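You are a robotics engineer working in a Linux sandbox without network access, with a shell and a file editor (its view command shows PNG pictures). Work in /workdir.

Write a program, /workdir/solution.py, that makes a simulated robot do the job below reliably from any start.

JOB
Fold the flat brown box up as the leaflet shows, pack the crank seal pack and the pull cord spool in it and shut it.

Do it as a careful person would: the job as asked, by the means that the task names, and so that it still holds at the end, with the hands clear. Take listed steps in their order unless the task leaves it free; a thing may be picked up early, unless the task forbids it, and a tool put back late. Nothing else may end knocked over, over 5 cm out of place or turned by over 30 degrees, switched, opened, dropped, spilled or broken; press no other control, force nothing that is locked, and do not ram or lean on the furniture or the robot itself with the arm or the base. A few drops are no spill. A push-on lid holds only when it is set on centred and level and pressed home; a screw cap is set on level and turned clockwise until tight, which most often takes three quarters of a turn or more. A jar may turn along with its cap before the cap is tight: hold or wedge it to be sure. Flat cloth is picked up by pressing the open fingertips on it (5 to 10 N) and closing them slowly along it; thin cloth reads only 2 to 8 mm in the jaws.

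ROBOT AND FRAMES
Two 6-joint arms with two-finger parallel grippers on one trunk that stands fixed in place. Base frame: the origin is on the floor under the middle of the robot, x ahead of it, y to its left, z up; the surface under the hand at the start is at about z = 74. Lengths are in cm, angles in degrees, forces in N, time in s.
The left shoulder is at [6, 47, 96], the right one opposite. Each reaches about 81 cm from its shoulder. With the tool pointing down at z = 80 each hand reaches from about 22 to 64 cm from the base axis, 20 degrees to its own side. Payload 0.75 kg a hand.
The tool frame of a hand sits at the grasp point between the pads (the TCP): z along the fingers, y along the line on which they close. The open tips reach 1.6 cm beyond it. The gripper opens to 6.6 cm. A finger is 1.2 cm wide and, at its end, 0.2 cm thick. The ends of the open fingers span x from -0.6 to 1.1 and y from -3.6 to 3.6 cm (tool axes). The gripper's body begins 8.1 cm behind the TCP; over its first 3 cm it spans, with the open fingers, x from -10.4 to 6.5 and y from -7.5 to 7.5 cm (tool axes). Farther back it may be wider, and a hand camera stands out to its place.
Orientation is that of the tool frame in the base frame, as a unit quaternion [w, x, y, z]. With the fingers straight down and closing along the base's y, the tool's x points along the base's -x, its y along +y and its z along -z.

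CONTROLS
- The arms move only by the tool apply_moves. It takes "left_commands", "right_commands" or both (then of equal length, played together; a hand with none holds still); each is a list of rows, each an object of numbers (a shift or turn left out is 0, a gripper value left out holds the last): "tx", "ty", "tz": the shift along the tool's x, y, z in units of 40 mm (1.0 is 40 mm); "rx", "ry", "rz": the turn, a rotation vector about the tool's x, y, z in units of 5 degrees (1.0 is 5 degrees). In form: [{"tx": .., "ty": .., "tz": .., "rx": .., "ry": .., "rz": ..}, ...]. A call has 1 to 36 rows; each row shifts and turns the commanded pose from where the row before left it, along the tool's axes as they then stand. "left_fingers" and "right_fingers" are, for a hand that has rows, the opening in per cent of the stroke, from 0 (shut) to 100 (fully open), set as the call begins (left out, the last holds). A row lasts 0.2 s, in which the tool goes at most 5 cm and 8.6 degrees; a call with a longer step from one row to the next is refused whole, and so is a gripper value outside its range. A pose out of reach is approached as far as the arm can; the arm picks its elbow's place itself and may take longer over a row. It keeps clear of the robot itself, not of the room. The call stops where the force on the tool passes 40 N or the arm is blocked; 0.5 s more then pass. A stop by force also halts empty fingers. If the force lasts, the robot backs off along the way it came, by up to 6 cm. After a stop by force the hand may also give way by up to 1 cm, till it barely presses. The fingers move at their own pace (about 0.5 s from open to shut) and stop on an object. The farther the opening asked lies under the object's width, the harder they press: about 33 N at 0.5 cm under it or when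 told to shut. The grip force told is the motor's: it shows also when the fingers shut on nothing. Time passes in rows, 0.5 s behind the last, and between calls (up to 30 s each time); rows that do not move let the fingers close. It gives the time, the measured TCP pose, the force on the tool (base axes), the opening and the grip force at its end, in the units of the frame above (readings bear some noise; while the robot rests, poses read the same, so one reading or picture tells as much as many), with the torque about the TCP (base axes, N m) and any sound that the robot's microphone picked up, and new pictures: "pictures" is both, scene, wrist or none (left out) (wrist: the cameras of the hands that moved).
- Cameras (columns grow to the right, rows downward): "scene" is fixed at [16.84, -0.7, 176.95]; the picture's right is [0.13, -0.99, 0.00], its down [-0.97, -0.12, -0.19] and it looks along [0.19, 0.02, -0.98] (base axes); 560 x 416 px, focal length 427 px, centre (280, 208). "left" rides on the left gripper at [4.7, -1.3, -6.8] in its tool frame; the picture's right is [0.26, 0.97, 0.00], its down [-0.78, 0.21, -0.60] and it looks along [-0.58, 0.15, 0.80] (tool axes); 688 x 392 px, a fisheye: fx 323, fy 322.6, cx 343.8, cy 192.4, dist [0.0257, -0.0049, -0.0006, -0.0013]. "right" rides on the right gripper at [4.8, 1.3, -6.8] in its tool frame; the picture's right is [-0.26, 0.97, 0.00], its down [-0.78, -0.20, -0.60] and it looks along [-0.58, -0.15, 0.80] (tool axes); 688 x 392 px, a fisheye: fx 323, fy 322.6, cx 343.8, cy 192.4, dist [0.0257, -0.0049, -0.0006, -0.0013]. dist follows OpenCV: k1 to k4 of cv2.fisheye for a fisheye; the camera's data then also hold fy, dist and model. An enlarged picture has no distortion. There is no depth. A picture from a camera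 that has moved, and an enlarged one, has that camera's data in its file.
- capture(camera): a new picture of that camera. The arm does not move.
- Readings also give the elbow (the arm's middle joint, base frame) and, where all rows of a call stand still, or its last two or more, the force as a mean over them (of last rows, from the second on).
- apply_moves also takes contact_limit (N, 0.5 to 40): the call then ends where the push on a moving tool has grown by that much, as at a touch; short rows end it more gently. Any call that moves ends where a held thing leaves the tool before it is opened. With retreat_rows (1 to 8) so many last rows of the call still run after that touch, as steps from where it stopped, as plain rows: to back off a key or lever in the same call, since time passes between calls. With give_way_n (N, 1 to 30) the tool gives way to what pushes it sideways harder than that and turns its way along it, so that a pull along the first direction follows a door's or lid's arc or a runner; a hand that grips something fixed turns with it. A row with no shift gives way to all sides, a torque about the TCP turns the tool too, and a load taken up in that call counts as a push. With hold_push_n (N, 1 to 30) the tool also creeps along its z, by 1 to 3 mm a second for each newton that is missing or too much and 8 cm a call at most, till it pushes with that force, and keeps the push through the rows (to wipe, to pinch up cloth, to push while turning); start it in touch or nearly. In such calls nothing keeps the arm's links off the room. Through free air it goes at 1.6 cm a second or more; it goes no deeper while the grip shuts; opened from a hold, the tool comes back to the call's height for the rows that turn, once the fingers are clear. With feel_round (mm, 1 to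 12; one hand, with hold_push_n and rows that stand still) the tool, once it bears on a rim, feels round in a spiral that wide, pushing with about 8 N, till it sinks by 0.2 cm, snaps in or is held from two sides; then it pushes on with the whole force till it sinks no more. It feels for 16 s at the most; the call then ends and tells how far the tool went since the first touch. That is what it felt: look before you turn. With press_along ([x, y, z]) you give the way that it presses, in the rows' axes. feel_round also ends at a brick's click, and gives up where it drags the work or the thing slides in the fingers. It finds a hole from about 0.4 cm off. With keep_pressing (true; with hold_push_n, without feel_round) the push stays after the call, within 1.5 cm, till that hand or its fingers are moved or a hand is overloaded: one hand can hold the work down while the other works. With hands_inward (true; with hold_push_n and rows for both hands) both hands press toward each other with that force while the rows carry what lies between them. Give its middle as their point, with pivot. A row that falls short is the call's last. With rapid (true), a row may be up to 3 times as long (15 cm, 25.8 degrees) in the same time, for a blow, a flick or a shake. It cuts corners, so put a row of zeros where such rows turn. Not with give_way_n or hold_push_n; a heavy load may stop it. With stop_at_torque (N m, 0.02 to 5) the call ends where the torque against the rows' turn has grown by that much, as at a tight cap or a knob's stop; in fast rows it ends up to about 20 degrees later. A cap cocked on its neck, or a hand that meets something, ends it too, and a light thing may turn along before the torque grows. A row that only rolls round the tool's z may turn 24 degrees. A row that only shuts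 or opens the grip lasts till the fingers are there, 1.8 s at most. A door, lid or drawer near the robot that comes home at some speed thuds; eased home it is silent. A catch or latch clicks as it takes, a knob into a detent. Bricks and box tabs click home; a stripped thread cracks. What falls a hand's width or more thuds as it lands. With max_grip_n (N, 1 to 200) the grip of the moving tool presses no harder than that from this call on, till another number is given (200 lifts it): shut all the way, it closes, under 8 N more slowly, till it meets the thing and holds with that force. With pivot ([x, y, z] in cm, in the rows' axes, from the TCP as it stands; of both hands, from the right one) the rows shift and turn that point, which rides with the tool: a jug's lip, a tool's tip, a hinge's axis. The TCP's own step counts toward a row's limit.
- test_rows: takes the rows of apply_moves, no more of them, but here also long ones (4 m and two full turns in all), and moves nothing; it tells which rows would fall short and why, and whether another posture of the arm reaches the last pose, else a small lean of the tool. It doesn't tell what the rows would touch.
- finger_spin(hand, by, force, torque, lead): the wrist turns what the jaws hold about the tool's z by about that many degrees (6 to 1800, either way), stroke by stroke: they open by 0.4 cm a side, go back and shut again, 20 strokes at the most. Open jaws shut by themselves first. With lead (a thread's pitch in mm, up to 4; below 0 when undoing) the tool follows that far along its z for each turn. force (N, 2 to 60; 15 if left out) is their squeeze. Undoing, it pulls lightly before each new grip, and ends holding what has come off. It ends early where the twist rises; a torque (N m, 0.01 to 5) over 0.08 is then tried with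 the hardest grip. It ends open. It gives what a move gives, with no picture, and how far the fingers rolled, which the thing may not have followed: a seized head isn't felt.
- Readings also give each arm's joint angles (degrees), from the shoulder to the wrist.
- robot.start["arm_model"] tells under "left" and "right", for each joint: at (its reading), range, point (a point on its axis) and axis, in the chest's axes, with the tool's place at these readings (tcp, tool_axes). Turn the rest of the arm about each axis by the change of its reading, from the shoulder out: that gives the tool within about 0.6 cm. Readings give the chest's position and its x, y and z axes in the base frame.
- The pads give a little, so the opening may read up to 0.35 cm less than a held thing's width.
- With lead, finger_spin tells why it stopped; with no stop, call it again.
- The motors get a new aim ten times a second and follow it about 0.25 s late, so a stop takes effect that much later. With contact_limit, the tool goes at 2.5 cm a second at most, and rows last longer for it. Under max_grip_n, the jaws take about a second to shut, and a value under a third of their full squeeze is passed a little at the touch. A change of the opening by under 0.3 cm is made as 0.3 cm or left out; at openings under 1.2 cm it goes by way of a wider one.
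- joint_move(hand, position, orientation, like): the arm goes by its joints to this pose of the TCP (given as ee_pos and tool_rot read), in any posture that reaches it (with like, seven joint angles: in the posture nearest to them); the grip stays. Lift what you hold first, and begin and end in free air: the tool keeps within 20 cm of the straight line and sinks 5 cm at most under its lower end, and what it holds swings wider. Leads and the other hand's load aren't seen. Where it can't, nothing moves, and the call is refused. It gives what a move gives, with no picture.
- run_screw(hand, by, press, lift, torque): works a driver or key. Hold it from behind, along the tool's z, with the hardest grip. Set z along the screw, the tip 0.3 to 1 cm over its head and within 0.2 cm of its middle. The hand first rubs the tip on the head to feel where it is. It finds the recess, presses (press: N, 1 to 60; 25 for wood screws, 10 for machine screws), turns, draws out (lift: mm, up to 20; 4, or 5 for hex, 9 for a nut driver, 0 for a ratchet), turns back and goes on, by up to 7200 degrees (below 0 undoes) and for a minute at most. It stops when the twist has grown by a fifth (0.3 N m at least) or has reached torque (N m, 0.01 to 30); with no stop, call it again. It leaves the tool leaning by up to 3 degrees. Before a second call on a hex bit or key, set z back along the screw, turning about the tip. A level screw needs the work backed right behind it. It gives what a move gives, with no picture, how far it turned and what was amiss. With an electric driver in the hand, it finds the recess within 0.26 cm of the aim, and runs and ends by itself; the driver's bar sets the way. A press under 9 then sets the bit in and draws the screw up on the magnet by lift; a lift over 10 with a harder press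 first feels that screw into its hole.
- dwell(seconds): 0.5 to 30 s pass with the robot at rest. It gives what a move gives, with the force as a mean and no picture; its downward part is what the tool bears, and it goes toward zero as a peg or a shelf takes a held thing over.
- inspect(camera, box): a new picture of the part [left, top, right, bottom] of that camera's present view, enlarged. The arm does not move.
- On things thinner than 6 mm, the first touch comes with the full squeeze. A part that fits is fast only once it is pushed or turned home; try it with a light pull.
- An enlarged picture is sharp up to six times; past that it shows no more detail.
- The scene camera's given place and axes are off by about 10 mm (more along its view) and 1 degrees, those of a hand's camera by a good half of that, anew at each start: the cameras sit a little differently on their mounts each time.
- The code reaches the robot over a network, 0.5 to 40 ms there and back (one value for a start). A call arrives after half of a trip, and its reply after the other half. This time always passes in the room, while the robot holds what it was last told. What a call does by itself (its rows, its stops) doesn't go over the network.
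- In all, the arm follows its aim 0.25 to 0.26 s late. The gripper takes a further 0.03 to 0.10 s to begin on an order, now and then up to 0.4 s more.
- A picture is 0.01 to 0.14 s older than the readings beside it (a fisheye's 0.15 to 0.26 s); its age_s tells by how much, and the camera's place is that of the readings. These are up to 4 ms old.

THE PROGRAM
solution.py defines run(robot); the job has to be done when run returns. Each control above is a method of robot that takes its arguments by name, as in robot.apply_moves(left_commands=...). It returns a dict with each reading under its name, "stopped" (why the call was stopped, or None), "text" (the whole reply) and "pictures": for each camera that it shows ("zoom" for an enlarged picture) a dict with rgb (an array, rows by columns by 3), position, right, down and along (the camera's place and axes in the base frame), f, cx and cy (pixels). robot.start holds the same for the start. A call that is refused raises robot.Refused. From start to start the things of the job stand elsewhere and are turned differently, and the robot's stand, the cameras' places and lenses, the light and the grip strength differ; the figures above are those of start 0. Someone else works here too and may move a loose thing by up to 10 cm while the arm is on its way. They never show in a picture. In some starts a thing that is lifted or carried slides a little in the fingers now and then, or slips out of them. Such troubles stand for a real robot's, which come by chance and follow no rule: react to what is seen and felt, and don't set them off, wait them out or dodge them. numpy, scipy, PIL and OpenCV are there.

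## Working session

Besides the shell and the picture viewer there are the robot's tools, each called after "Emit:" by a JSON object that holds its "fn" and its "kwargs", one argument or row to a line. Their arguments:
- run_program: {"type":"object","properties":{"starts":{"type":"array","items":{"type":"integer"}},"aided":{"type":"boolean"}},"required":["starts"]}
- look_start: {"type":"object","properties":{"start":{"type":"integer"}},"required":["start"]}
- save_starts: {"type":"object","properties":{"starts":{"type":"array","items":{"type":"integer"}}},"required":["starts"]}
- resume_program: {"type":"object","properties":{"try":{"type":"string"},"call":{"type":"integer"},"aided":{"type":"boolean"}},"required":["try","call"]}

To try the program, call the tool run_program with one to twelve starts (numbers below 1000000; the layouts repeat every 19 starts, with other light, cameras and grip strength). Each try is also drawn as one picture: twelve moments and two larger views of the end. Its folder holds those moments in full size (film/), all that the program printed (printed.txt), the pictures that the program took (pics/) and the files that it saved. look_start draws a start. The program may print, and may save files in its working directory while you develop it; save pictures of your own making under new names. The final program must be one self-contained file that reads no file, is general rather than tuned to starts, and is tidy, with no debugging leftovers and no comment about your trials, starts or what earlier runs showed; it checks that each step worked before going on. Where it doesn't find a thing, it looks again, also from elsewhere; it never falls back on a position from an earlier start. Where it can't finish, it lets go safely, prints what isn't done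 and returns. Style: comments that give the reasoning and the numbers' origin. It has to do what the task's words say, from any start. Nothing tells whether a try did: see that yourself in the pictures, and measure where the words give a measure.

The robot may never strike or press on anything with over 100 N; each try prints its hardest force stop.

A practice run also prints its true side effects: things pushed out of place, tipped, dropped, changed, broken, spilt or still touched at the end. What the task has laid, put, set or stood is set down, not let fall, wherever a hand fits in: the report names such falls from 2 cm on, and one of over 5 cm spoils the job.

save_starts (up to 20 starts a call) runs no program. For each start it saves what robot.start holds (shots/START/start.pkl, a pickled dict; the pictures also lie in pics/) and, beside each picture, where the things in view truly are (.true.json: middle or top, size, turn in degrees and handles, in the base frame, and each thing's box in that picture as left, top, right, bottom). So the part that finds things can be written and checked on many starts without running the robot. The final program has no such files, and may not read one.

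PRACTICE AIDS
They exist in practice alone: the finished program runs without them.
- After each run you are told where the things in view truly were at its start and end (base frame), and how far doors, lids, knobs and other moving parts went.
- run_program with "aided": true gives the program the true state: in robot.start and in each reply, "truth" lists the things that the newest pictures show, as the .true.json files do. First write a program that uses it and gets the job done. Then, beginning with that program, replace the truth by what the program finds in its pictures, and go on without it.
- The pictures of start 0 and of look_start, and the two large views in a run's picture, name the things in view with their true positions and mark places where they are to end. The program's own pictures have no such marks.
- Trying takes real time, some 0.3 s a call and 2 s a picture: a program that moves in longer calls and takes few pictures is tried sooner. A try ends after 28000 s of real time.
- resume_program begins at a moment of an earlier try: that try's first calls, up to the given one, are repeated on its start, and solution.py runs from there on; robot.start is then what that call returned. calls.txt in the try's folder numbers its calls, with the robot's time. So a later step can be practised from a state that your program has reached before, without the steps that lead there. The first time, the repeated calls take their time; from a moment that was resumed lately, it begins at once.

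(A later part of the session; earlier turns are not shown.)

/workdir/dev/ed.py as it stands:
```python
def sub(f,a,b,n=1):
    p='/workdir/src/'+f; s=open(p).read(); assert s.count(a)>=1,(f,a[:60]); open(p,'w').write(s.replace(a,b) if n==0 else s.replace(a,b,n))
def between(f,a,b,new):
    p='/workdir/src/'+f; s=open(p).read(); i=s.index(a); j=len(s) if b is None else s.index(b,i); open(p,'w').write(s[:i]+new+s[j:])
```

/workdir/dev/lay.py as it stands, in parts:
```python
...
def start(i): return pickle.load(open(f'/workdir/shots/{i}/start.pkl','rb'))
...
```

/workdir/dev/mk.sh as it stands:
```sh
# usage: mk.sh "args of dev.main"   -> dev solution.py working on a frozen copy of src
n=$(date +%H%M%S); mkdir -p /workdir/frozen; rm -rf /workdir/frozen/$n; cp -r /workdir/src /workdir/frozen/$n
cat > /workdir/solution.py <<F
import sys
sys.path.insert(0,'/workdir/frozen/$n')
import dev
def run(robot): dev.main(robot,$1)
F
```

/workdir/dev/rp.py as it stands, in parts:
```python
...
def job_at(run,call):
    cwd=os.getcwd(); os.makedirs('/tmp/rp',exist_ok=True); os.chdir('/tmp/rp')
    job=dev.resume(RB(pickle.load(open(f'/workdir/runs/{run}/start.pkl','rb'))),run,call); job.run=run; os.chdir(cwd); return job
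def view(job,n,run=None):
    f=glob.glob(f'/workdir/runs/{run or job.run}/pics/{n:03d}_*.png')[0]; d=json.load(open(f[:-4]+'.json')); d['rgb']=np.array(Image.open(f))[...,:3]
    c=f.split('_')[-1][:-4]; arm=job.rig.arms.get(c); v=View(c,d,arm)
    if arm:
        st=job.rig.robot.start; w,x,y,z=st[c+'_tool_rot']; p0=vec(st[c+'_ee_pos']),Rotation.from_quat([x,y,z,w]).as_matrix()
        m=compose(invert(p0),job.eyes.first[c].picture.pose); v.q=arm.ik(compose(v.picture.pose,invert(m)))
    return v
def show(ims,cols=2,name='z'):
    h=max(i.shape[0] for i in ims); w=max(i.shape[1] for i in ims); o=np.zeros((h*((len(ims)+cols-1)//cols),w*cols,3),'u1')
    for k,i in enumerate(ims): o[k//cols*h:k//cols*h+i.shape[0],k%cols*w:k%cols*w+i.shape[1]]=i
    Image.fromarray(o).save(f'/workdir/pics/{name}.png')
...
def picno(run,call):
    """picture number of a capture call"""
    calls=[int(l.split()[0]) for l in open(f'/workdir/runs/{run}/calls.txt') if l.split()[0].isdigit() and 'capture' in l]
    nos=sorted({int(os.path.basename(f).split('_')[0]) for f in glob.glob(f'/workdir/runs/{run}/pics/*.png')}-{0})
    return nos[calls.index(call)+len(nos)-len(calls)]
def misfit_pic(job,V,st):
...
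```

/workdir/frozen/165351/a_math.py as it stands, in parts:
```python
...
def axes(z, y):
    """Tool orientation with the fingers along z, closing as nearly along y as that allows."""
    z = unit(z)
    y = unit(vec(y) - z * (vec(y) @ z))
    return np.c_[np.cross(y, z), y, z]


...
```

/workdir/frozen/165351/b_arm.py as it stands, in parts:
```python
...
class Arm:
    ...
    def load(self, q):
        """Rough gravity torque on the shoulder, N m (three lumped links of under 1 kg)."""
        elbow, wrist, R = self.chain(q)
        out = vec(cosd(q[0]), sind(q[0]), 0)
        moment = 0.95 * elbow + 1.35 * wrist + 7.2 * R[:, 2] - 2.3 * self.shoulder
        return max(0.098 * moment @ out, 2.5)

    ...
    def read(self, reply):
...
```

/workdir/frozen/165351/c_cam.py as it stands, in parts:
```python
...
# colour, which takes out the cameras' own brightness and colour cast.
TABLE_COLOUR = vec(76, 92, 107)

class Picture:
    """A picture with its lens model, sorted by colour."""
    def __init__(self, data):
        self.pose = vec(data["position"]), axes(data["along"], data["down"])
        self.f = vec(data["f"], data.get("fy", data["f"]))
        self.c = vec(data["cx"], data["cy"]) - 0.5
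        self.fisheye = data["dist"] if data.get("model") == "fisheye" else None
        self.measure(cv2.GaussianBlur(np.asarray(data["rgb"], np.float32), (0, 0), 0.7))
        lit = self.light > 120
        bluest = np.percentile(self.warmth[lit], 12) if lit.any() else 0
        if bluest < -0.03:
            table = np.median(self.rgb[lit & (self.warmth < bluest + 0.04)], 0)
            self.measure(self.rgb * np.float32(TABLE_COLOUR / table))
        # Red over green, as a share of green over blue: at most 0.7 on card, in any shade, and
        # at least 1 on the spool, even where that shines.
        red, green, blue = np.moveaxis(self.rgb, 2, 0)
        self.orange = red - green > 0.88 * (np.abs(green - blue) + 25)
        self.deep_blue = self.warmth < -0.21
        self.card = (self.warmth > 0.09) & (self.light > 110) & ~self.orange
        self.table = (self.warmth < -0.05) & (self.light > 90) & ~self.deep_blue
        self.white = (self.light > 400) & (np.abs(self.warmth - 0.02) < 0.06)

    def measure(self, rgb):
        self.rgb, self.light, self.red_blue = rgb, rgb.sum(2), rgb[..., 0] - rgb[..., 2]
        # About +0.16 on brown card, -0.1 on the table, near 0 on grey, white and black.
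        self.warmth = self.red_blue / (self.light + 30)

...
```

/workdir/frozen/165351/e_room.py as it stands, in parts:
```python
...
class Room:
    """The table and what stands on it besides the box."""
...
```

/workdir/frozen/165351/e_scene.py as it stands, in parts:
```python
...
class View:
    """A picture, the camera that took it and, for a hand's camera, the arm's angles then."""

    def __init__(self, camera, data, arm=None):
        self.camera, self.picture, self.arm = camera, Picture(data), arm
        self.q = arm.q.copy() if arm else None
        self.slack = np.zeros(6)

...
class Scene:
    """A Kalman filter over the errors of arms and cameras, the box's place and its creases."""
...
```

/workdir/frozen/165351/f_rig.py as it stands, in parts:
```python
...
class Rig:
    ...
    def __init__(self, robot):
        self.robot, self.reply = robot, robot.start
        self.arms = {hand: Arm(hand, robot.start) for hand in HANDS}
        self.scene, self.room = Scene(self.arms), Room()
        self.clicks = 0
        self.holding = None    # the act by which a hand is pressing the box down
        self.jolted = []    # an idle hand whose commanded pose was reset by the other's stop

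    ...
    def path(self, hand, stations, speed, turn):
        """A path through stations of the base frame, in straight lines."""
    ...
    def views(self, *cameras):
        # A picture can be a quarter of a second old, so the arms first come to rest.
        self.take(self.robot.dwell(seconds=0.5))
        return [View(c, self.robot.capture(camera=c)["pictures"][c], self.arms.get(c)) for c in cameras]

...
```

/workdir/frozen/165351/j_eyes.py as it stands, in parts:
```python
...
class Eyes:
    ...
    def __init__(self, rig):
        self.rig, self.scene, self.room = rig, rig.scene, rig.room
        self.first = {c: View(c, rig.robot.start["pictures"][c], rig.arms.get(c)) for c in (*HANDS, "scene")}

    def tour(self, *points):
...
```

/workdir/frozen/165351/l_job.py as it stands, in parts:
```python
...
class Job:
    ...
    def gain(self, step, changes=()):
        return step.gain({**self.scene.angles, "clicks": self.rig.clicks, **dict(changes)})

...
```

View /workdir/pics/z.png

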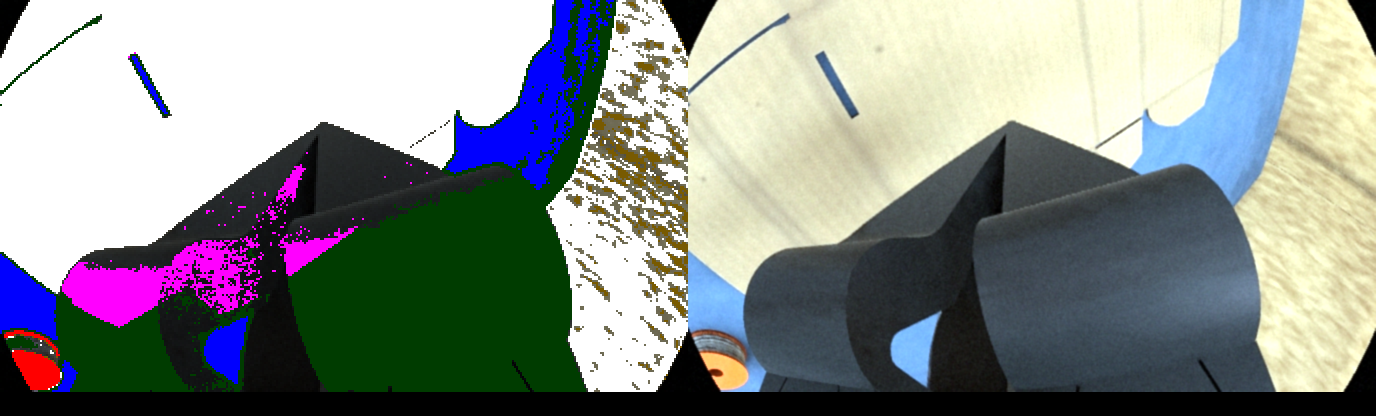

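```bash
cd /workdir && sed -n 1,14p src/c_cam.py; cat > dev/gains.py <<'E'
import sys,glob,numpy as np,cv2
from PIL import Image
np.set_printoptions(precision=2,suppress=True,linewidth=200)
T=np.array(eval(open('/workdir/src/c_cam.py').read().split('TABLE_COLOUR = ')[1].split('\n')[0].split('#')[0].replace('vec','')))
for r in sys.argv[1:]:
  for c in ('scene','left','right'):
    G=[];S=[]
    for f in sorted(glob.glob(f'/workdir/runs/{r}/pics/*_{c}.png')):
        rgb=cv2.GaussianBlur(np.float32(np.array(Image.open(f))[...,:3]),(0,0),.7)[::2,::2]; L=rgb.sum(2); w=(rgb[...,0]-rgb[...,2])/(L+30); lit=L>120
        b=np.percentile(w[lit],12); m=lit&(w<b+.04)
        if b<-.03: G.append(np.r_[T/np.median(rgb[m],0),b,m.mean()])
    G=np.array(G); print(r,c,len(G),'first',G[0]); print('    p0',np.percentile(G,0,0),'p10',np.percentile(G,10,0)[:3],'p50',np.percentile(G,50,0)[:3],'p90',np.percentile(G,90,0)[:3],'max',G.max(0))
E
python3 dev/gains.py 053_start5 053_start0 053_start8 053_start2
```

```text
from b_arm import *  #dev


# ---------------------------------------------------------------- pictures

# The blue table top under neutral light. Every picture is balanced so that the table has this
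# colour, which takes out the cameras' own brightness and colour cast.
TABLE_COLOUR = vec(76, 92, 107)


class Picture:
    """A picture with its lens model, sorted by colour."""

    def __init__(self, data):
053_start5 scene 76 first [ 0.78  0.75  0.7  -0.14  0.33]
    p0 [ 0.78  0.75  0.7  -0.14  0.33] p10 [0.85 0.81 0.75] p50 [0.87 0.83 0.77] p90 [0.88 0.84 0.79] max [ 0.89  0.85  0.8  -0.14  0.42]
053_start5 left 48 first [ 0.87  0.8   0.72 -0.16  0.26]
    p0 [ 0.66  0.73  0.67 -0.16  0.11] p10 [0.82 0.77 0.72] p50 [0.94 0.86 0.78] p90 [1.05 0.98 0.9 ] max [ 1.45  1.34  1.24 -0.03  0.53]
053_start5 right 29 first [ 0.94  0.89  0.81 -0.15  0.32]
    p0 [ 0.85  0.82  0.76 -0.15  0.09] p10 [0.9  0.86 0.78] p50 [0.96 0.92 0.84] p90 [1.15 1.14 1.1 ] max [ 1.53  1.79  1.97 -0.03  0.52]
053_start0 scene 106 first [ 0.99  1.    1.   -0.1   0.31]
    p0 [ 0.97  0.96  0.95 -0.11  0.31] p10 [0.99 0.99 0.98] p50 [1.02 1.02 1.02] p90 [1.04 1.05 1.05] max [ 1.05  1.06  1.06 -0.1   0.42]
053_start0 left 63 first [ 0.94  0.93  0.93 -0.11  0.32]
    p0 [ 0.73  0.74  0.75 -0.11  0.08] p10 [0.81 0.81 0.82] p50 [0.87 0.88 0.89] p90 [0.99 1.   1.01] max [ 1.13  1.13  1.15 -0.07  0.52]
053_start0 right 43 first [ 1.02  1.05  1.07 -0.09  0.35]
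    p0 [ 0.89  0.92  0.94 -0.1   0.08] p10 [0.91 0.93 0.96] p50 [0.97 1.01 1.03] p90 [1.08 1.12 1.16] max [ 1.14  1.18  1.22 -0.04  0.59]
053_start8 scene 52 first [ 1.22  1.23  1.25 -0.09  0.21]
    p0 [ 1.19  1.21  1.23 -0.09  0.19] p10 [1.29 1.3  1.33] p50 [1.36 1.38 1.42] p90 [1.4  1.41 1.44] max [ 1.42  1.43  1.47 -0.09  0.22]
053_start8 left 19 first [ 0.95  1.01  1.07 -0.07  0.28]
    p0 [ 0.79  0.86  0.92 -0.07  0.08] p10 [0.8  0.87 0.94] p50 [0.88 0.94 1.02] p90 [0.96 1.03 1.12] max [ 1.1   1.19  1.33 -0.03  0.28]
053_start8 right 32 first [ 0.93  0.95  0.98 -0.09  0.27]
    p0 [ 0.73  0.75  0.79 -0.09  0.1 ] p10 [0.75 0.77 0.82] p50 [0.8  0.81 0.85] p90 [0.88 0.89 0.95] max [ 0.93  0.95  0.98 -0.05  0.47]
053_start2 scene 105 first [ 1.3   1.25  1.2  -0.12  0.19]
    p0 [ 1.27  1.21  1.16 -0.12  0.17] p10 [1.27 1.21 1.16] p50 [1.32 1.26 1.21] p90 [1.34 1.28 1.23] max [ 1.35  1.3   1.25 -0.12  0.24]
053_start2 left 56 first [ 1.05  0.97  0.92 -0.15  0.22]
    p0 [ 1.    0.94  0.89 -0.15  0.08] p10 [1.07 0.98 0.93] p50 [1.19 1.1  1.04] p90 [1.34 1.23 1.16] max [ 1.51  1.35  1.27 -0.11  0.49]
053_start2 right 46 first [ 1.27  1.23  1.2  -0.11  0.2 ]
    p0 [ 0.96  0.92  0.89 -0.13  0.09] p10 [1.03 1.02 0.99] p50 [1.11 1.09 1.05] p90 [1.24 1.22 1.18] max [ 1.39  1.41  1.36 -0.06  0.46]
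```

```bash
cd /workdir && python3 - <<'E'
import sys; sys.path.insert(0,'dev')
from ed import *
between('c_cam.py','''    """A picture with its lens model, sorted by colour."""''','''        # Red over green''','''    """A picture with its lens model, sorted by colour; `gain` is what balanced the camera's first picture."""

    def __init__(self, data, gain=None):
        self.pose = vec(data["position"]), axes(data["along"], data["down"])
        self.f = vec(data["f"], data.get("fy", data["f"]))
        self.c = vec(data["cx"], data["cy"]) - 0.5
        self.fisheye = data["dist"] if data.get("model") == "fisheye" else None
        raw = cv2.GaussianBlur(np.asarray(data["rgb"], np.float32), (0, 0), 0.7)
        self.gain = np.ones(3, np.float32) if gain is None else gain
        self.measure(raw * self.gain)
        # In a first picture the table is the bluest eighth; later on little of it may be in view.
        lit = self.light > 120
        table = lit & (self.warmth < np.percentile(self.warmth[lit], 12) + 0.04 if gain is None else np.abs(self.warmth + 0.1) < 0.035)
        if table.mean() > 0.03:
            self.gain = np.float32(TABLE_COLOUR / np.median(raw[table], 0))
            self.measure(raw * self.gain)
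''')
sub('e_scene.py','''    def __init__(self, camera, data, arm=None):
        self.camera, self.picture, self.arm = camera, Picture(data), arm''','''    def __init__(self, camera, data, arm=None, gain=None):
        self.camera, self.picture, self.arm = camera, Picture(data, gain), arm''')
sub('f_rig.py','''        self.scene, self.room = Scene(self.arms), Room()
''','''        self.scene, self.room = Scene(self.arms), Room()
        self.first = {c: View(c, robot.start["pictures"][c], self.arms.get(c)) for c in (*HANDS, "scene")}
''')
sub('f_rig.py','''        return [View(c, self.robot.capture(camera=c)["pictures"][c], self.arms.get(c)) for c in cameras]''','''        return [View(c, self.robot.capture(camera=c)["pictures"][c], self.arms.get(c), self.first[c].picture.gain)
                for c in cameras]''')
sub('j_eyes.py','''        self.rig, self.scene, self.room = rig, rig.scene, rig.room
        self.first = {c: View(c, rig.robot.start["pictures"][c], rig.arms.get(c)) for c in (*HANDS, "scene")}
''','''        self.rig, self.scene, self.room, self.first = rig, rig.scene, rig.room, rig.first
''')
s=open('dev/rp.py').read().replace("v=View(c,d,arm)","v=View(c,d,arm,job.rig.first[c].picture.gain)"); open('dev/rp.py','w').write(s)
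E
grep -n "View(\|Picture(" src/*.py dev/dry.py | cut -c1-170; python3 - <<'E'
import sys; sys.path.insert(0,'/workdir/dev')
from rp import *
r='053_start5'
job=job_at(r,38)
V=[view(job,picno(r,c)) for c in (41,42)]
misfit_pic(job,V,job.scene.state)
for r in ('053_start5','053_start8','053_start2'):
  job=job_at(r,min(int(f.split('/')[-1][:-4]) for f in glob.glob(f'/workdir/runs/{r}/cp/*.pkl')))
  for c in ('scene','left','right'):
    G=[]
    for f in sorted(glob.glob(f'/workdir/runs/{r}/pics/*_{c}.png'))[:40]:
        d=json.load(open(f[:-4]+'.json')); d['rgb']=np.array(Image.open(f))[...,:3]
        G.append(Picture(d,job.rig.first[c].picture.gain).gain/Picture(d).gain)
    print(r,c,np.min(G,0),np.median(G,0),np.max(G,0))
E
```

```text
src/e_scene.py:27:        self.camera, self.picture, self.arm = camera, Picture(data, gain), arm
src/f_rig.py:57:        self.first = {c: View(c, robot.start["pictures"][c], self.arms.get(c)) for c in (*HANDS, "scene")}
src/f_rig.py:281:        return [View(c, self.robot.capture(camera=c)["pictures"][c], self.arms.get(c), self.first[c].picture.gain)
scene 0.0 0.1875279726512539
right 1.5929704991374525 0.013851917383803935
053_start5 scene [1. 1. 1.] [1. 1. 1.] [1. 1. 1.]
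053_start5 left [0.68 0.59 0.57] [1. 1. 1.] [1.3  1.12 1.03]
053_start5 right [0.6  0.49 0.42] [1. 1. 1.] [1.28 1.02 1.01]
053_start8 scene [0.99 0.99 0.99] [1. 1. 1.] [1. 1. 1.]
053_start8 left [0.59 0.48 0.41] [1.   0.99 0.99] [1.02 1.01 1.  ]
053_start8 right [0.67 0.55 0.48] [1. 1. 1.] [1.   1.   1.01]
053_start2 scene [1. 1. 1.] [1. 1. 1.] [1. 1. 1.]
053_start2 left [0.74 0.6  0.5 ] [1. 1. 1.] [1. 1. 1.]
053_start2 right [0.3  0.39 0.5 ] [0.46 0.58 0.75] [1.12 1.39 1.65]
```

```bash
cd /workdir && cat src/k_move.py src/i_plan.py
```

```text
from j_eyes import *  #dev


# ---------------------------------------------------------------- sliding and carrying

def glide(*places):
    """Places along straight lines through the given ones, about 0.7 cm or 2 degrees apart."""
    legs = [np.linspace(a, b, int(apart(a, b) / 0.7) + 2)[1:] for a, b in zip(places, places[1:])]
    return np.vstack([places[0], *legs])


class Porter:
    """Slides the box and carries the two things."""

    def __init__(self, rig, eyes, planner):
        self.rig, self.eyes, self.planner = rig, eyes, planner
        self.scene, self.room = rig.scene, rig.room

    def handles(self):
        """Acts that take hold of the box so as to slide it, the best first."""
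        angles, handles = self.scene.angles, []
        for lean, s, hand, flip in itertools.product((0, 22), (1, -1), HANDS, (1, -1)):
            if angles["side" + mark(s)] > 80:
                act = grip_side(hand, angles, s, lean, flip)
                balls = act.balls(hand)
                gaps = card_gaps(balls[:, :3], angles)
                if all((gap - balls[:, 3]).min() > 0.5 for panel, gap in gaps.items() if panel != "side" + mark(s)):
                    handles.append(act)
        if max(angles["front"], angles["top"], angles["back"], angles["flap"]) < 5:
            # Fingertips hold flat card better than the table does; with the jaws open they also turn it.
            for v, lean, (hand, own), turn in itertools.product((2, 17), (10, 30), SIDE.items(), (45, 0, 90)):
                act = hold(hand, (0, v), (lean * cosd(turn), -lean * own * sind(turn), -own * turn), 14, OPEN)
                balls = act.balls(hand)
                gaps = card_gaps(balls[:, :3], angles)
                if all((gaps[panel] - balls[:, 3]).min() > 0.5 for panel in ("side+", "side-") if angles[panel] > 5):
                    handles.append(act)
        return handles

    def choose_slide(self, target):
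        """The handle and the way that get nearest to the target, and the things that lie in that way."""
        place, options = self.scene.place.copy(), []
        middle = (place + target) / 2
        corners = ([], [(*place[:2], target[2])], [(*target[:2], place[2])], [(*middle[:2], place[2]), (*middle[:2], target[2])])
        handles = self.handles()
        for corner in corners:
            way = glide(place, *map(vec, corner), target)
            # What is tight already where the box lies may stay so, but must not get tighter.
            card, card_loose = (m - np.minimum(m[..., :1] - 0.1, 0) for m in self.planner.card_margins(self.scene.angles, way))
            for number, act in enumerate(handles):
                margins, loose = self.planner.act_margins(act, way)
                count = np.r_[np.minimum(margins, card) < 0, True].argmax()
                if count > 1:
                    blocking = [name for name, m in zip(self.room.things, np.minimum(loose, card_loose)) if m[:count].min() < 0]
                    cost = (0.4 * apart(way[count - 1], target) + 0.3 * strain(margins[:count].min()) + 0.005 * count
                            + PARKING_COST * len(blocking) + 0.01 * number + 0.3 * act.last[1].any())
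                    options.append((cost, act, way[:count], blocking))
        return min(options, key=lambda option: option[0])[1:] if options else (None, [place], [])

    def slide(self, target, later):
        """Slide the box toward a target; False if it can't be brought nearer. `later` are the places after that."""
        rig = self.rig
        act, way, blocking = self.choose_slide(target)
        log("SLIDE", self.scene.place, "->", target, way[-1], len(way), act and (act.hand, act.last[0][0]), blocking)  #dev
        if apart(way[-1], target) > max(apart(way[0], target) - 2, 0.1):
            return False
        if blocking:
            return self.park(blocking[0], [*way[::4], *later])
        rig.let_go()
        rig.retire(OTHER[act.hand])
        rig.approach(act, way[0])
        if not self.eyes.look(act.hand):
            return True
        way += np.linspace(1, 0, len(way))[:, None] * (self.scene.place - way[0])
        rig.perform(act, way[0])
        poses, pushes = zip(*(in_room(place, act.last)[0] for place in way))
        # Pressed card takes about 4 N along the way; a gripped box next to nothing.
        stations = [(pose, push + 4 * push.any() * unit(pose[0] - before[0] + 1e-6))
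                    for before, pose, push in zip(poses, poses[1:], pushes[1:])]
        arrived = rig.move(5, {act.hand: stations}, laden=True)
        self.scene.unsettle(1, 3, way[-1] if arrived else None)
        if not arrived:
            raise Trouble("sliding the box was stopped")
        start, opening = act.starts[act.hand]
        rig.move(1, {act.hand: [(poses[-1], np.zeros(3))]}, fingers={act.hand: opening}, wait=2)
        rig.move(1.5, {act.hand: in_room(way[-1], start)})
        self.eyes.look(act.hand)
        return True

    def choose_carry(self, name, goals):
        """The hand, its tilt and the stations that take a thing to one of the goals (x, y, yaw, cost)."""
        start, options = self.room.things[name], []
        grips = start[2] + vec(0, 180) if name == PACK else np.arange(0, 360, 30)
        firsts = np.array([(*start[:2], yaw) for yaw in grips])
        lasts = np.vstack([goals, goals + (0, 0, 180, 0)])
        turns = (lasts[:, 2] - firsts[:, 2:] + 180) % 360 - 180
        for hand, tilt in itertools.product(HANDS, (0, 15, -15, 30, -30)):
            act = pick_up(hand, tilt, 0)
            margins = np.minimum(self.planner.act_margins(act, firsts)[0][:, None], self.planner.act_margins(act, lasts[:, :3])[0])
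            costs = lasts[:, 3] + strain(margins) + 0.003 * np.abs(turns) + 0.01 * abs(tilt)
            options += [(costs[i, j], act, tilt, np.linspace(firsts[i], (*lasts[j, :2], firsts[i, 2] + turns[i, j]), 26))
                        for i, j in zip(*np.nonzero(costs < np.inf))]
        card = placed(self.scene.place[None], np.vstack(folded(COVERS, self.scene.angles)))[0]
        standing = np.vstack([card[card[:, 2] > TABLE + 1.5], (999, 0, 0)])
        for _, act, tilt, way in sorted(options, key=lambda option: option[0])[:300]:
            arm = self.rig.arms[act.hand]
            heights = np.interp(cdist(way[:, :2], standing[:, :2]).min(1), (8, 14), (CARRY_HIGH, CARRY_LOW))
            stations = [in_room(place, above_thing(tilt, z))[0] for place, z in zip(way, heights)]
            ends = [in_room(way[i], above_thing(tilt, z))[0] for i in (0, -1) for z in (1.3, CARRY_HIGH)]
            angles = [arm.ik(pose) - arm.errors[:6] for pose, _ in ends + stations[::3]]
            if self.planner.act_margins(act, way)[0].min() >= 0 and self.rig.clearance(act.hand, angles, OPEN, name).min() > 0.4:
                return act.hand, tilt, way, stations
        return None

    def carry(self, name, goals):
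        """Take a thing to one of the goals and look where it has come to lie; False if no hand can."""
        rig, eyes = self.rig, self.eyes
        rig.let_go()
        searched = False
        for _ in range(5):
            choice = self.choose_carry(name, goals)
            if choice is None:
                return False
            hand, tilt, way, stations = choice
            log("CARRY", name, hand, tilt, way[0], way[-1])  #dev
            planned = self.room.things[name]
            take = pick_up(hand, tilt, eyes.floor(way[0]))
            rig.retire(OTHER[hand])
            rig.approach(take, way[0])
            # Someone may have moved it meanwhile.
            seen = eyes.spot(name, rig.views("scene", hand))
            if seen is None and not searched:
                eyes.find(name)
                searched = True
                continue
            self.room.things[name] = planned if seen is None else seen
            if apart(self.room.things[name], planned, 8) < 1.2:
                break
        else:
            raise Trouble(f"the {name} does not stay where it is seen")
        start = way[0] + self.room.things[name] - planned
        rig.perform(take, start)
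        try:
            box = self.scene.place.copy()
            if not rig.move(2, {hand: stations}, laden=True):
                raise Trouble(f"carrying the {name} was stopped ({rig.reply['stopped']})")
            if eyes.recognise(rig.views("scene")) and apart(self.scene.place, box) > 1:
                raise Trouble("the box has been moved")
            self.put_down(name, hand, tilt, way[-1])
        except Trouble as trouble:
            print("Trouble:", trouble)
            log("TROUBLE", trouble)  #dev
            if ONE_THING[0] < rig.arms[hand].opening < ONE_THING[1]:
                # It is still in the hand, so it goes back to where it lay.
                p, R = rig.arms[hand].true_pose()
                above = vec(p[0], p[1], TABLE + CARRY_HIGH + 1.6), R
                rig.move(1.5, {hand: [(above, np.zeros(3)), *in_room(start, above_thing(tilt, CARRY_HIGH))]})
                self.put_down(name, hand, tilt, start)
            else:
                rig.back_off(hand, OPEN)
        eyes.find(name, *rig.views("scene", hand))
        return True

    def put_down(self, name, hand, tilt, place):
        self.room.things[name] = place
        self.rig.perform(set_down(hand, tilt, self.eyes.floor(place)), place)

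    def park(self, name, places):
        """Set a thing down where the blank leaves it alone at these places and between them; False if it can't be."""
        size = np.linalg.norm(CORNERS[name][:, :2], axis=1).max()
        spots = grid(np.arange(24, 60, 2.5), np.arange(-46, 10, 2.5), [TABLE])
        free = [-outside_by(self.room.table, spots) - 1.5, self.room.leaflet_gaps(spots) - 3,
                *(thing_gaps(*thing, spots) - 3 for thing in self.room.things.items() if thing[0] != name)]
        spots = spots[(np.min(free, 0) > size) & (cdist(spots[:, :2], self.room.things[name][None, :2])[:, 0] > 4)]
        flat = np.vstack(COVERS)[::2]
        now, later = (cdist(spots, placed(some, flat).reshape(-1, 3)).min(1) - size
                      for some in (self.scene.place[None], glide(self.scene.place, *places)[::5]))
        # Fingers work up to 5 cm outside the blank's edge. The right hand has to fetch the thing
        # again, and points straight down with ease to about 52 cm from its shoulder.
        way, stretch = cdist(spots[:, :2], (self.room.things[name][:2], self.rig.arms["right"].shoulder[:2])).T
        costs = 0.4 * np.maximum(5 - later, 0) + 0.02 * way + 0.06 * np.maximum(stretch - 52, 0)
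        best = [i for i in np.argsort(costs) if now[i] > 1 and stretch[i] < 62][:40]
        self.planner.parked.append(name)
        return bool(best) and self.carry(name, np.array([(*spots[i, :2], turn, costs[i]) for i in best for turn in (0, 60, 120)]))
from h_steps import *  #dev


# ---------------------------------------------------------------- where to work
#
# The arms reach each step only with the box in some places, so it is slid about between steps.
# Margins are in cm, below 0 where something can't be done. Sliding the box once costs 1.

PLACES = grid(np.arange(23, 52, 1.5), np.arange(-14, 31, 2), np.arange(-45, 46, 7.5))
COMPASS = np.array([(cosd(a), sind(a)) for a in range(0, 360, 20)])
PARKING_COST = 2.0


def outermost(balls):
    """Of each layer 2.5 cm thick, the balls that stand out farthest to some side."""
    level = np.round(balls[:, 2] / 2.5)
    layers = [balls[level == z] for z in np.unique(level)]
    return np.vstack([layer[np.unique((layer[:, :2] @ COMPASS.T + layer[:, 3:]).argmax(0))] for layer in layers])


def strain(margin):
    return np.where(margin < 0, np.inf, 0.08 * np.maximum(3 - margin, 0) ** 2)


def apart(a, b, degrees=3):
    """How far places lie apart, with so many degrees of turn counting as 1 cm."""
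    return np.linalg.norm((a - b) / (1, 1, degrees), axis=-1)


class Planner:
    def __init__(self, rig):
        self.rig, self.room = rig, rig.room
        self.maps, self.things = {}, {}
        self.parked = []    # a thing's name for each time that it was moved aside
        self.bans = []    # a step and a test for the places from which it has proved impossible

    def reach(self, hand, poses, places):
        """Margins of the joints through these poses of a thing, for each of its places."""
        arm, margins = self.rig.arms[hand], np.full(len(places), np.inf)
        alive, q = np.arange(len(places)), None
        for (p, R), _ in poses:
            some = places[alive]
            q = arm.ik((placed(some, p[None])[:, 0], turned(some, R.T).swapaxes(1, 2)), q)
            margins[alive] = np.minimum(margins[alive], spare(q - arm.errors[:6]) - 0.5)
            keep = margins[alive] >= 0
            alive, q = alive[keep], q[keep]
        return margins

    def thing_margins(self, balls, places):
        """Margins from each loose thing, as a row for each."""
        balls = balls[balls[:, 2] - balls[:, 3] < 3]
        points = placed(places, balls[:, :3])
        return np.array([(thing_gaps(*thing, points) - balls[:, 3]).min(1, initial=99) - 1.3
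                         for thing in self.room.things.items()]).reshape(-1, len(places))

    def act_margins(self, act, places):
        """An act's margins for the arms and what is fixed, and those from the loose things."""
        margins, loose = np.full(len(places), np.inf), np.full((len(self.room.things), len(places)), np.inf)
        for hand in act.starts:
            margins = np.minimum(margins, self.reach(hand, act.poses(hand), places))
            alive, balls = margins >= 0, act.balls(hand)
            if alive.any():
                loose[:, alive] = np.minimum(loose[:, alive], self.thing_margins(balls, places[alive]))
                balls = outermost(balls) if alive.sum() > 50 else balls
                gaps = self.room.fixed_gaps(placed(places[alive], balls[:, :3])) - balls[:, 3]
                margins[alive] = np.minimum(margins[alive], gaps.min(1) - 0.3)
        return margins, loose

    def on_table_by(self, points, places):
        return -outside_by(self.room.table, placed(places, points)).max(1)

    def card_margins(self, angles, places):
        """The same for the box itself. Flat card may hang over the table's edge or lie under the deck."""
        balls = flat_points(np.vstack(folded(COVERS, angles)))
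        margins = np.minimum(self.on_table_by(RIMS[0], places) + 3,
                             self.room.leaflet_gaps(placed(places, outermost(balls)[:, :3])).min(1) - 0.5)
        high = balls[balls[:, 2] > 2.3]
        if len(high):
            margins = np.minimum(margins, deck_gaps(placed(places, outermost(high)[:, :3])).min(1) - 0.5)
        thin = balls[np.unique(np.round(balls / 2.5), axis=0, return_index=True)[1]]
        return margins, self.thing_margins(thin, places)

    def weigh(self, step, angles, places, care=0.0):
        """The ways to do a step, the cost of each at each place, and where each loose thing blocks it.

        `care` is kept in hand (cm), for a box that will come to lie only near the place.
        """
        before, after = self.card_margins(angles, places), self.card_margins({**angles, **step.result}, places)
        card, card_loose = np.minimum(before[0], after[0]), np.minimum(before[1], after[1])
        for banned, test in self.bans:
            card[test(places) & (banned is step)] = -1
        some = card >= 0
        ways, costs, blocked, known = step.ways(angles), [], [], {}
        for held, act in ways:
            margins, loose = card.copy(), card_loose.copy()
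            if held and ball_gaps(held.balls(held.hand, -1), act.balls(act.hand)).min() < 0.8:
                margins[:] = -1
            else:
                for part in filter(None, (held, act)):
                    if part not in known:
                        known[part] = self.act_margins(part, places[some])
                    margins[some] = np.minimum(margins[some], known[part][0])
                    loose[:, some] = np.minimum(loose[:, some], known[part][1])
            if held:
                margins = np.minimum(margins, self.on_table_by(held.poses(held.hand)[-1][0][0][None], places) + 1)
            costs.append(strain(margins) + 0.5 * (margins < care / 2) + 0.02 * len(costs))
            blocked.append(loose < care)
        return ways, np.array(costs), dict(zip(self.room.things, np.swapaxes(blocked, 0, 1)))

    def without(self, weighed, gone):
        """The costs of the ways if these things are out of the way."""
        _, costs, blocked = weighed
        return np.where(np.any([blocked[name] for name in self.room.things if name not in gone], 0), np.inf, costs)

    def chart(self, steps, angles):
        """Weigh each step at all PLACES, anew whenever a loose thing has moved."""
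        if any(apart(place, self.things.get(name, 0), 10) > 1.5 for name, place in self.room.things.items()):
            self.maps, self.things = {}, dict(self.room.things)
        for step in steps:
            if step not in self.maps:
                self.maps[step] = self.weigh(step, angles, PLACES, 0.8)
            angles = {**angles, **step.result}

    def rule_out(self, step, middle, radius, degrees=3):
        self.bans.append((step, lambda places: apart(places, middle, degrees) < radius))
        self.maps.pop(step, None)

    def itinerary(self, steps, here, place, gone):
        """The cost of all steps and the box's place for each; `here` weighs the first at its present place."""
        values = [np.zeros(len(PLACES))]
        for i in reversed(range(len(steps))):
            packed = [step.name for step in steps[:i + 1]]
            own = self.without(self.maps[steps[i]], [*gone, *packed]).min(0)
            values.insert(0, own + np.minimum(values[0], 1 + values[0].min()))
        places, totals = [], []
        for now, later in zip(values, values[1:]):
            nearest = apart(PLACES, place).argmin()
            staying = now[nearest]
            if not places:
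                staying = self.without(here, [*gone, steps[0].name]).min() + min(later[nearest], 1 + later.min())
            moving = 1 + now + 0.02 * apart(PLACES, place)
            place = PLACES[moving.argmin()] if moving.min() < staying else place
            places.append(place)
            totals.append(min(moving.min(), staying))
        return totals[0], places

    def plan(self, steps, angles, place):
        """The cheapest course: its cost, the box's place for each step, and the things to move aside first."""
        self.chart(steps, angles)
        here, courses = self.weigh(steps[0], angles, place[None]), []
        for count in range(len(self.room.things) + 1):
            for gone in itertools.combinations(self.room.things, count):
                cost, places = self.itinerary(steps, here, place, gone)
                courses.append((cost + PARKING_COST * sum(1 + self.parked.count(name) for name in gone), places, gone))
        return min(courses, key=lambda course: course[0])
```

```bash
cd /workdir && python3 - <<'E'
import sys; sys.path.insert(0,'/workdir/dev')
from rp import *
ims=[]
for i in range(19):
    st=pickle.load(open(f'shots/{i}/start.pkl','rb')); row=[]
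    for c in ('scene','left','right'):
        p=Picture(st['pictures'][c]); row.append((c,p.gain,round(float(p.table.mean()),2)))
        if c!='scene' and (p.table.mean()<.15 or p.gain.max()/p.gain.min()>1.3): ims.append(st['pictures'][c]['rgb'][::2,::2])
    print(i,*[f'{g} {t}' for c,g,t in row])
show(ims,4)
E
```

```text
0 [0.99 1.   1.  ] 0.32 [0.94 0.93 0.93] 0.32 [1.02 1.05 1.07] 0.34
1 [1.23 1.3  1.3 ] 0.25 [1.03 1.05 1.06] 0.25 [1.27 1.21 1.13] 0.33
2 [1.3  1.25 1.2 ] 0.19 [1.05 0.97 0.92] 0.22 [0.55 0.69 0.86] 0.59
3 [1.06 1.01 1.02] 0.2 [0.94 0.93 0.96] 0.31 [1.03 1.   0.99] 0.37
4 [0.89 0.89 0.9 ] 0.28 [1.08 1.06 1.08] 0.24 [0.79 0.83 0.86] 0.39
5 [0.78 0.75 0.7 ] 0.34 [0.87 0.8  0.72] 0.26 [0.94 0.89 0.81] 0.31
6 [1.12 1.14 1.16] 0.28 [1.08 1.08 1.12] 0.22 [0.99 1.   1.02] 0.3
7 [0.83 0.85 0.91] 0.31 [0.88 0.92 1.01] 0.21 [0.75 0.78 0.84] 0.32
8 [1.22 1.23 1.25] 0.22 [0.95 1.01 1.07] 0.29 [0.93 0.95 0.98] 0.29
9 [0.95 0.96 0.99] 0.28 [1.05 1.08 1.11] 0.24 [0.92 0.95 0.97] 0.29
10 [0.91 0.97 1.01] 0.3 [1.02 1.06 1.08] 0.23 [0.94 0.94 0.96] 0.33
11 [0.87 0.89 0.9 ] 0.34 [0.92 0.99 1.05] 0.22 [0.84 0.86 0.88] 0.37
12 [0.84 0.86 0.93] 0.43 [0.97 0.99 1.04] 0.26 [0.9  0.95 1.01] 0.35
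13 [1.04 1.03 1.03] 0.39 [1.05 1.06 1.08] 0.23 [0.93 0.91 0.91] 0.3
14 [1.06 1.09 1.1 ] 0.19 [1.   1.11 1.15] 0.33 [0.98 1.04 1.08] 0.38
15 [0.85 0.91 0.94] 0.38 [1.05 1.04 1.04] 0.21 [1.11 1.06 1.02] 0.37
16 [0.96 0.92 0.94] 0.18 [0.97 0.99 0.99] 0.2 [1.04 0.96 0.94] 0.33
17 [0.96 0.97 1.05] 0.28 [0.97 0.98 1.06] 0.27 [0.79 0.82 0.88] 0.34
18 [1.02 1.09 1.15] 0.32 [1.09 1.14 1.2 ] 0.28 [1.02 1.07 1.13] 0.28
```

View /workdir/pics/z.png

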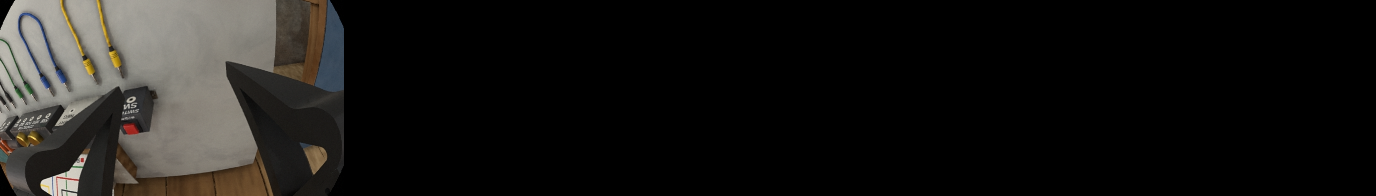

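```bash
cd /workdir && python3 - <<'E'
import sys; sys.path.insert(0,'dev')
from ed import *
between('c_cam.py','''    """A picture with its lens model, sorted by colour;''','''        # Red over green''','''    """A picture with its lens model, sorted by colour; `gain` is what balanced the camera's last one."""

    def __init__(self, data, gain=1):
        self.pose = vec(data["position"]), axes(data["along"], data["down"])
        self.f = vec(data["f"], data.get("fy", data["f"]))
        self.c = vec(data["cx"], data["cy"]) - 0.5
        self.fisheye = data["dist"] if data.get("model") == "fisheye" else None
        self.measure(cv2.GaussianBlur(np.asarray(data["rgb"], np.float32), (0, 0), 0.7))
        # If the bluest eighth of the picture is all one blue, that is the table.
        lit = self.light > 120
        bluest, eighth = np.percentile(self.warmth[lit], (3, 12)) if lit.any() else (0, 0)
        if eighth < min(-0.055, bluest + 0.025):
            gain = TABLE_COLOUR / np.median(self.rgb[lit & (self.warmth < eighth + 0.04)], 0)
        self.gain = np.float32(gain)
        self.measure(self.rgb * self.gain)
''')
sub('e_scene.py','''arm=None, gain=None):''','''arm=None, gain=1):''')
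sub('f_rig.py','''        return [View(c, self.robot.capture(camera=c)["pictures"][c], self.arms.get(c), self.first[c].picture.gain)
                for c in cameras]''','''        for c in cameras:
            self.latest[c] = View(c, self.robot.capture(camera=c)["pictures"][c], self.arms.get(c), self.latest[c].picture.gain)
        return [self.latest[c] for c in cameras]''')
sub('f_rig.py','''        self.first = {c: View(c, robot''','''        self.latest = {c: View(c, robot''')
sub('j_eyes.py','''        self.rig, self.scene, self.room, self.first = rig, rig.scene, rig.room, rig.first
''','''        self.rig, self.scene, self.room = rig, rig.scene, rig.room
        self.first = dict(rig.latest)
''')
s=open('dev/rp.py').read().replace("job.rig.first[c]","job.eyes.first[c]"); open('dev/rp.py','w').write(s)
E
python3 - <<'E'
import sys; sys.path.insert(0,'/workdir/dev')
from rp import *
for r in ('053_start5','053_start8','053_start2','053_start1'):
  for c in ('scene','left','right'):
    G=[];g=1;kept=0
    for f in sorted(glob.glob(f'/workdir/runs/{r}/pics/*_{c}.png'))[:60]:
        d=json.load(open(f[:-4]+'.json')); d['rgb']=np.array(Image.open(f))[...,:3]
        n=Picture(d,g).gain; kept+=np.all(n==g); g=n; G.append(g*np.ones(3))
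    G=np.array(G); C=G/G.mean(1)[:,None]; print(r,c,len(G),'kept',kept,'cast',C.min(0),C.max(0),'level',G.mean(1).min().round(2),G.mean(1).max().round(2))
E
python3 dev/dry.py 2 5 2>&1 | tail -8 | cut -c1-300
```

```text
053_start5 scene 60 kept 0 cast [1.05 1.01 0.93] [1.06 1.01 0.94] level 0.75 0.85
053_start5 left 49 kept 5 cast [1.05 1.   0.9 ] [1.1  1.01 0.93] level 0.73 1.34
053_start5 right 32 kept 12 cast [1.05 1.01 0.92] [1.07 1.02 0.94] level 0.81 1.03
053_start8 scene 52 kept 0 cast [0.97 0.99 1.01] [0.99 1.   1.03] level 1.21 1.44
053_start8 left 27 kept 19 cast [0.91 0.99 1.06] [0.94 1.   1.1 ] level 0.86 1.04
053_start8 right 33 kept 5 cast [0.94 0.99 1.02] [0.98 1.   1.07] level 0.75 0.95
053_start2 scene 60 kept 0 cast [1.04 1.   0.96] [1.05 1.   0.96] level 1.21 1.3
053_start2 left 59 kept 3 cast [1.03 0.98 0.92] [1.1  1.   0.96] level 0.94 1.38
053_start2 right 49 kept 13 cast [0.99 1.   0.96] [1.04 1.02 1.  ] level 0.92 1.39
053_start1 scene 60 kept 0 cast [0.95 1.02 1.02] [0.96 1.02 1.03] level 1.24 1.44
053_start1 left 47 kept 4 cast [0.96 1.   1.  ] [0.99 1.01 1.04] level 0.88 1.47
053_start1 right 32 kept 4 cast [1.03 1.   0.93] [1.06 1.01 0.96] level 0.97 1.22
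  File "/workdir/src/l_job.py", line 101, in fold
    went = self.attempt(self.rig.perform, act, scene.place.copy(), self.eyes.confirm)
  File "/workdir/src/l_job.py", line 30, in attempt
    return action(*arguments) or True
           ~~~~~~^^^^^^^^^^^^
TypeError: perform() takes 3 positional arguments but 4 were given

   left 21 calls 6 t 15 pics 4 cpu 17
```

```bash
cd /workdir && python3 - <<'E'
import sys; sys.path.insert(0,'dev')
from ed import *
between('c_cam.py','''        self.measure(cv2.GaussianBlur(np.asarray(data["rgb"]''','''        # Red over green''','''        raw, self.gain = cv2.GaussianBlur(np.asarray(data["rgb"], np.float32), (0, 0), 0.7), gain
        self.measure(raw * gain)
        # If the bluest eighth of the picture is all one blue, that is the table. No camera's
        # colour cast comes to 30 per cent.
        lit = self.light > 120
        bluest, eighth = np.percentile(self.warmth[lit], (3, 12)) if lit.any() else (0, 0)
        if eighth < min(-0.035, bluest + 0.025):
            gain = np.float32(TABLE_COLOUR / np.median(raw[lit & (self.warmth < eighth + 0.04)], 0))
            if gain.max() < 1.3 * gain.min():
                self.gain = gain
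                self.measure(raw * gain)
''')
E
grep -n "def perform" -A3 dev/dry.py | cut -c1-160; sed -i 's/def perform(\([a-z]*\),act,place)/def perform(\1,act,place,confirm=None)/' dev/dry.py; grep -n "def perform" dev/dry.py
python3 - <<'E'
import sys; sys.path.insert(0,'/workdir/dev')
from rp import *
for r in ('053_start5','053_start8','053_start2'):
  for c in ('left','right'):
    G=[];g=1;kept=0
    for f in sorted(glob.glob(f'/workdir/runs/{r}/pics/*_{c}.png'))[:60]:
        d=json.load(open(f[:-4]+'.json')); d['rgb']=np.array(Image.open(f))[...,:3]
        n=Picture(d,g).gain; kept+=np.all(n==g); g=n; G.append(g*np.ones(3))
    G=np.array(G); C=G/G.mean(1)[:,None]; print(r,c,len(G),'kept',kept,'cast',C.min(0),C.max(0),'level',G.mean(1).min().round(2),G.mean(1).max().round(2))
E
python3 dev/dry.py 2 2>&1 | tail -8 | cut -c1-300
```

```text
21:def perform(self,act,place):
22-    a=copy.copy(act); a.legs=[(s,p,o,{k:v for k,v in op.items() if k!='grip'}) for s,p,o,op in act.legs]; real(self,a,place)
23-    if any(op.get('max_grip_n')==13 for *_,op in act.legs): self.clicks+=2
24-Rig.perform=perform
21:def perform(self,act,place,confirm=None):
053_start5 left 49 kept 5 cast [1.05 1.   0.9 ] [1.1  1.01 0.93] level 0.73 1.35
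053_start5 right 32 kept 12 cast [1.05 1.01 0.92] [1.07 1.02 0.94] level 0.81 1.03
053_start8 left 27 kept 12 cast [0.91 0.99 1.06] [0.94 1.   1.1 ] level 0.86 1.2
053_start8 right 33 kept 4 cast [0.94 0.98 1.02] [0.98 1.   1.08] level 0.75 0.95
053_start2 left 59 kept 5 cast [1.04 0.98 0.92] [1.1  1.   0.96] level 0.94 1.38
053_start2 right 49 kept 13 cast [0.99 1.   0.96] [1.04 1.02 1.  ] level 0.92 1.39
    a=copy.copy(act); a.legs=[(s,p,o,{k:v for k,v in op.items() if k!='grip'}) for s,p,o,op in act.legs]; real(self,a,place)
                                                                                                          ~~~~^^^^^^^^^^^^^^
  File "/workdir/src/f_rig.py", line 139, in perform
    confirm(expected)
    ~~~~~~~^^^^^^^^^^
TypeError: 'NoneType' object is not callable

   left 1 calls 256 t 622 pics 125 cpu 62
```

```bash
cd /workdir && sed -i 's/real(self,a,place)$/real(self,a,place,lambda e:None)/' dev/dry.py && python3 dev/dry.py 2 2>&1 | tail -3 | cut -c1-300; sh dev/mk.sh ""
```

```text
  CARRY crank seal pack right -15 [ 59. -21. 240.] [ 32.87   2.68 262.5 ]
  CARRY pull cord spool right -15 [ 24.  -23.5  30. ] [ 38.89   1.69 172.5 ]
   left 0 calls 262 t 643 pics 128 cpu 65
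```

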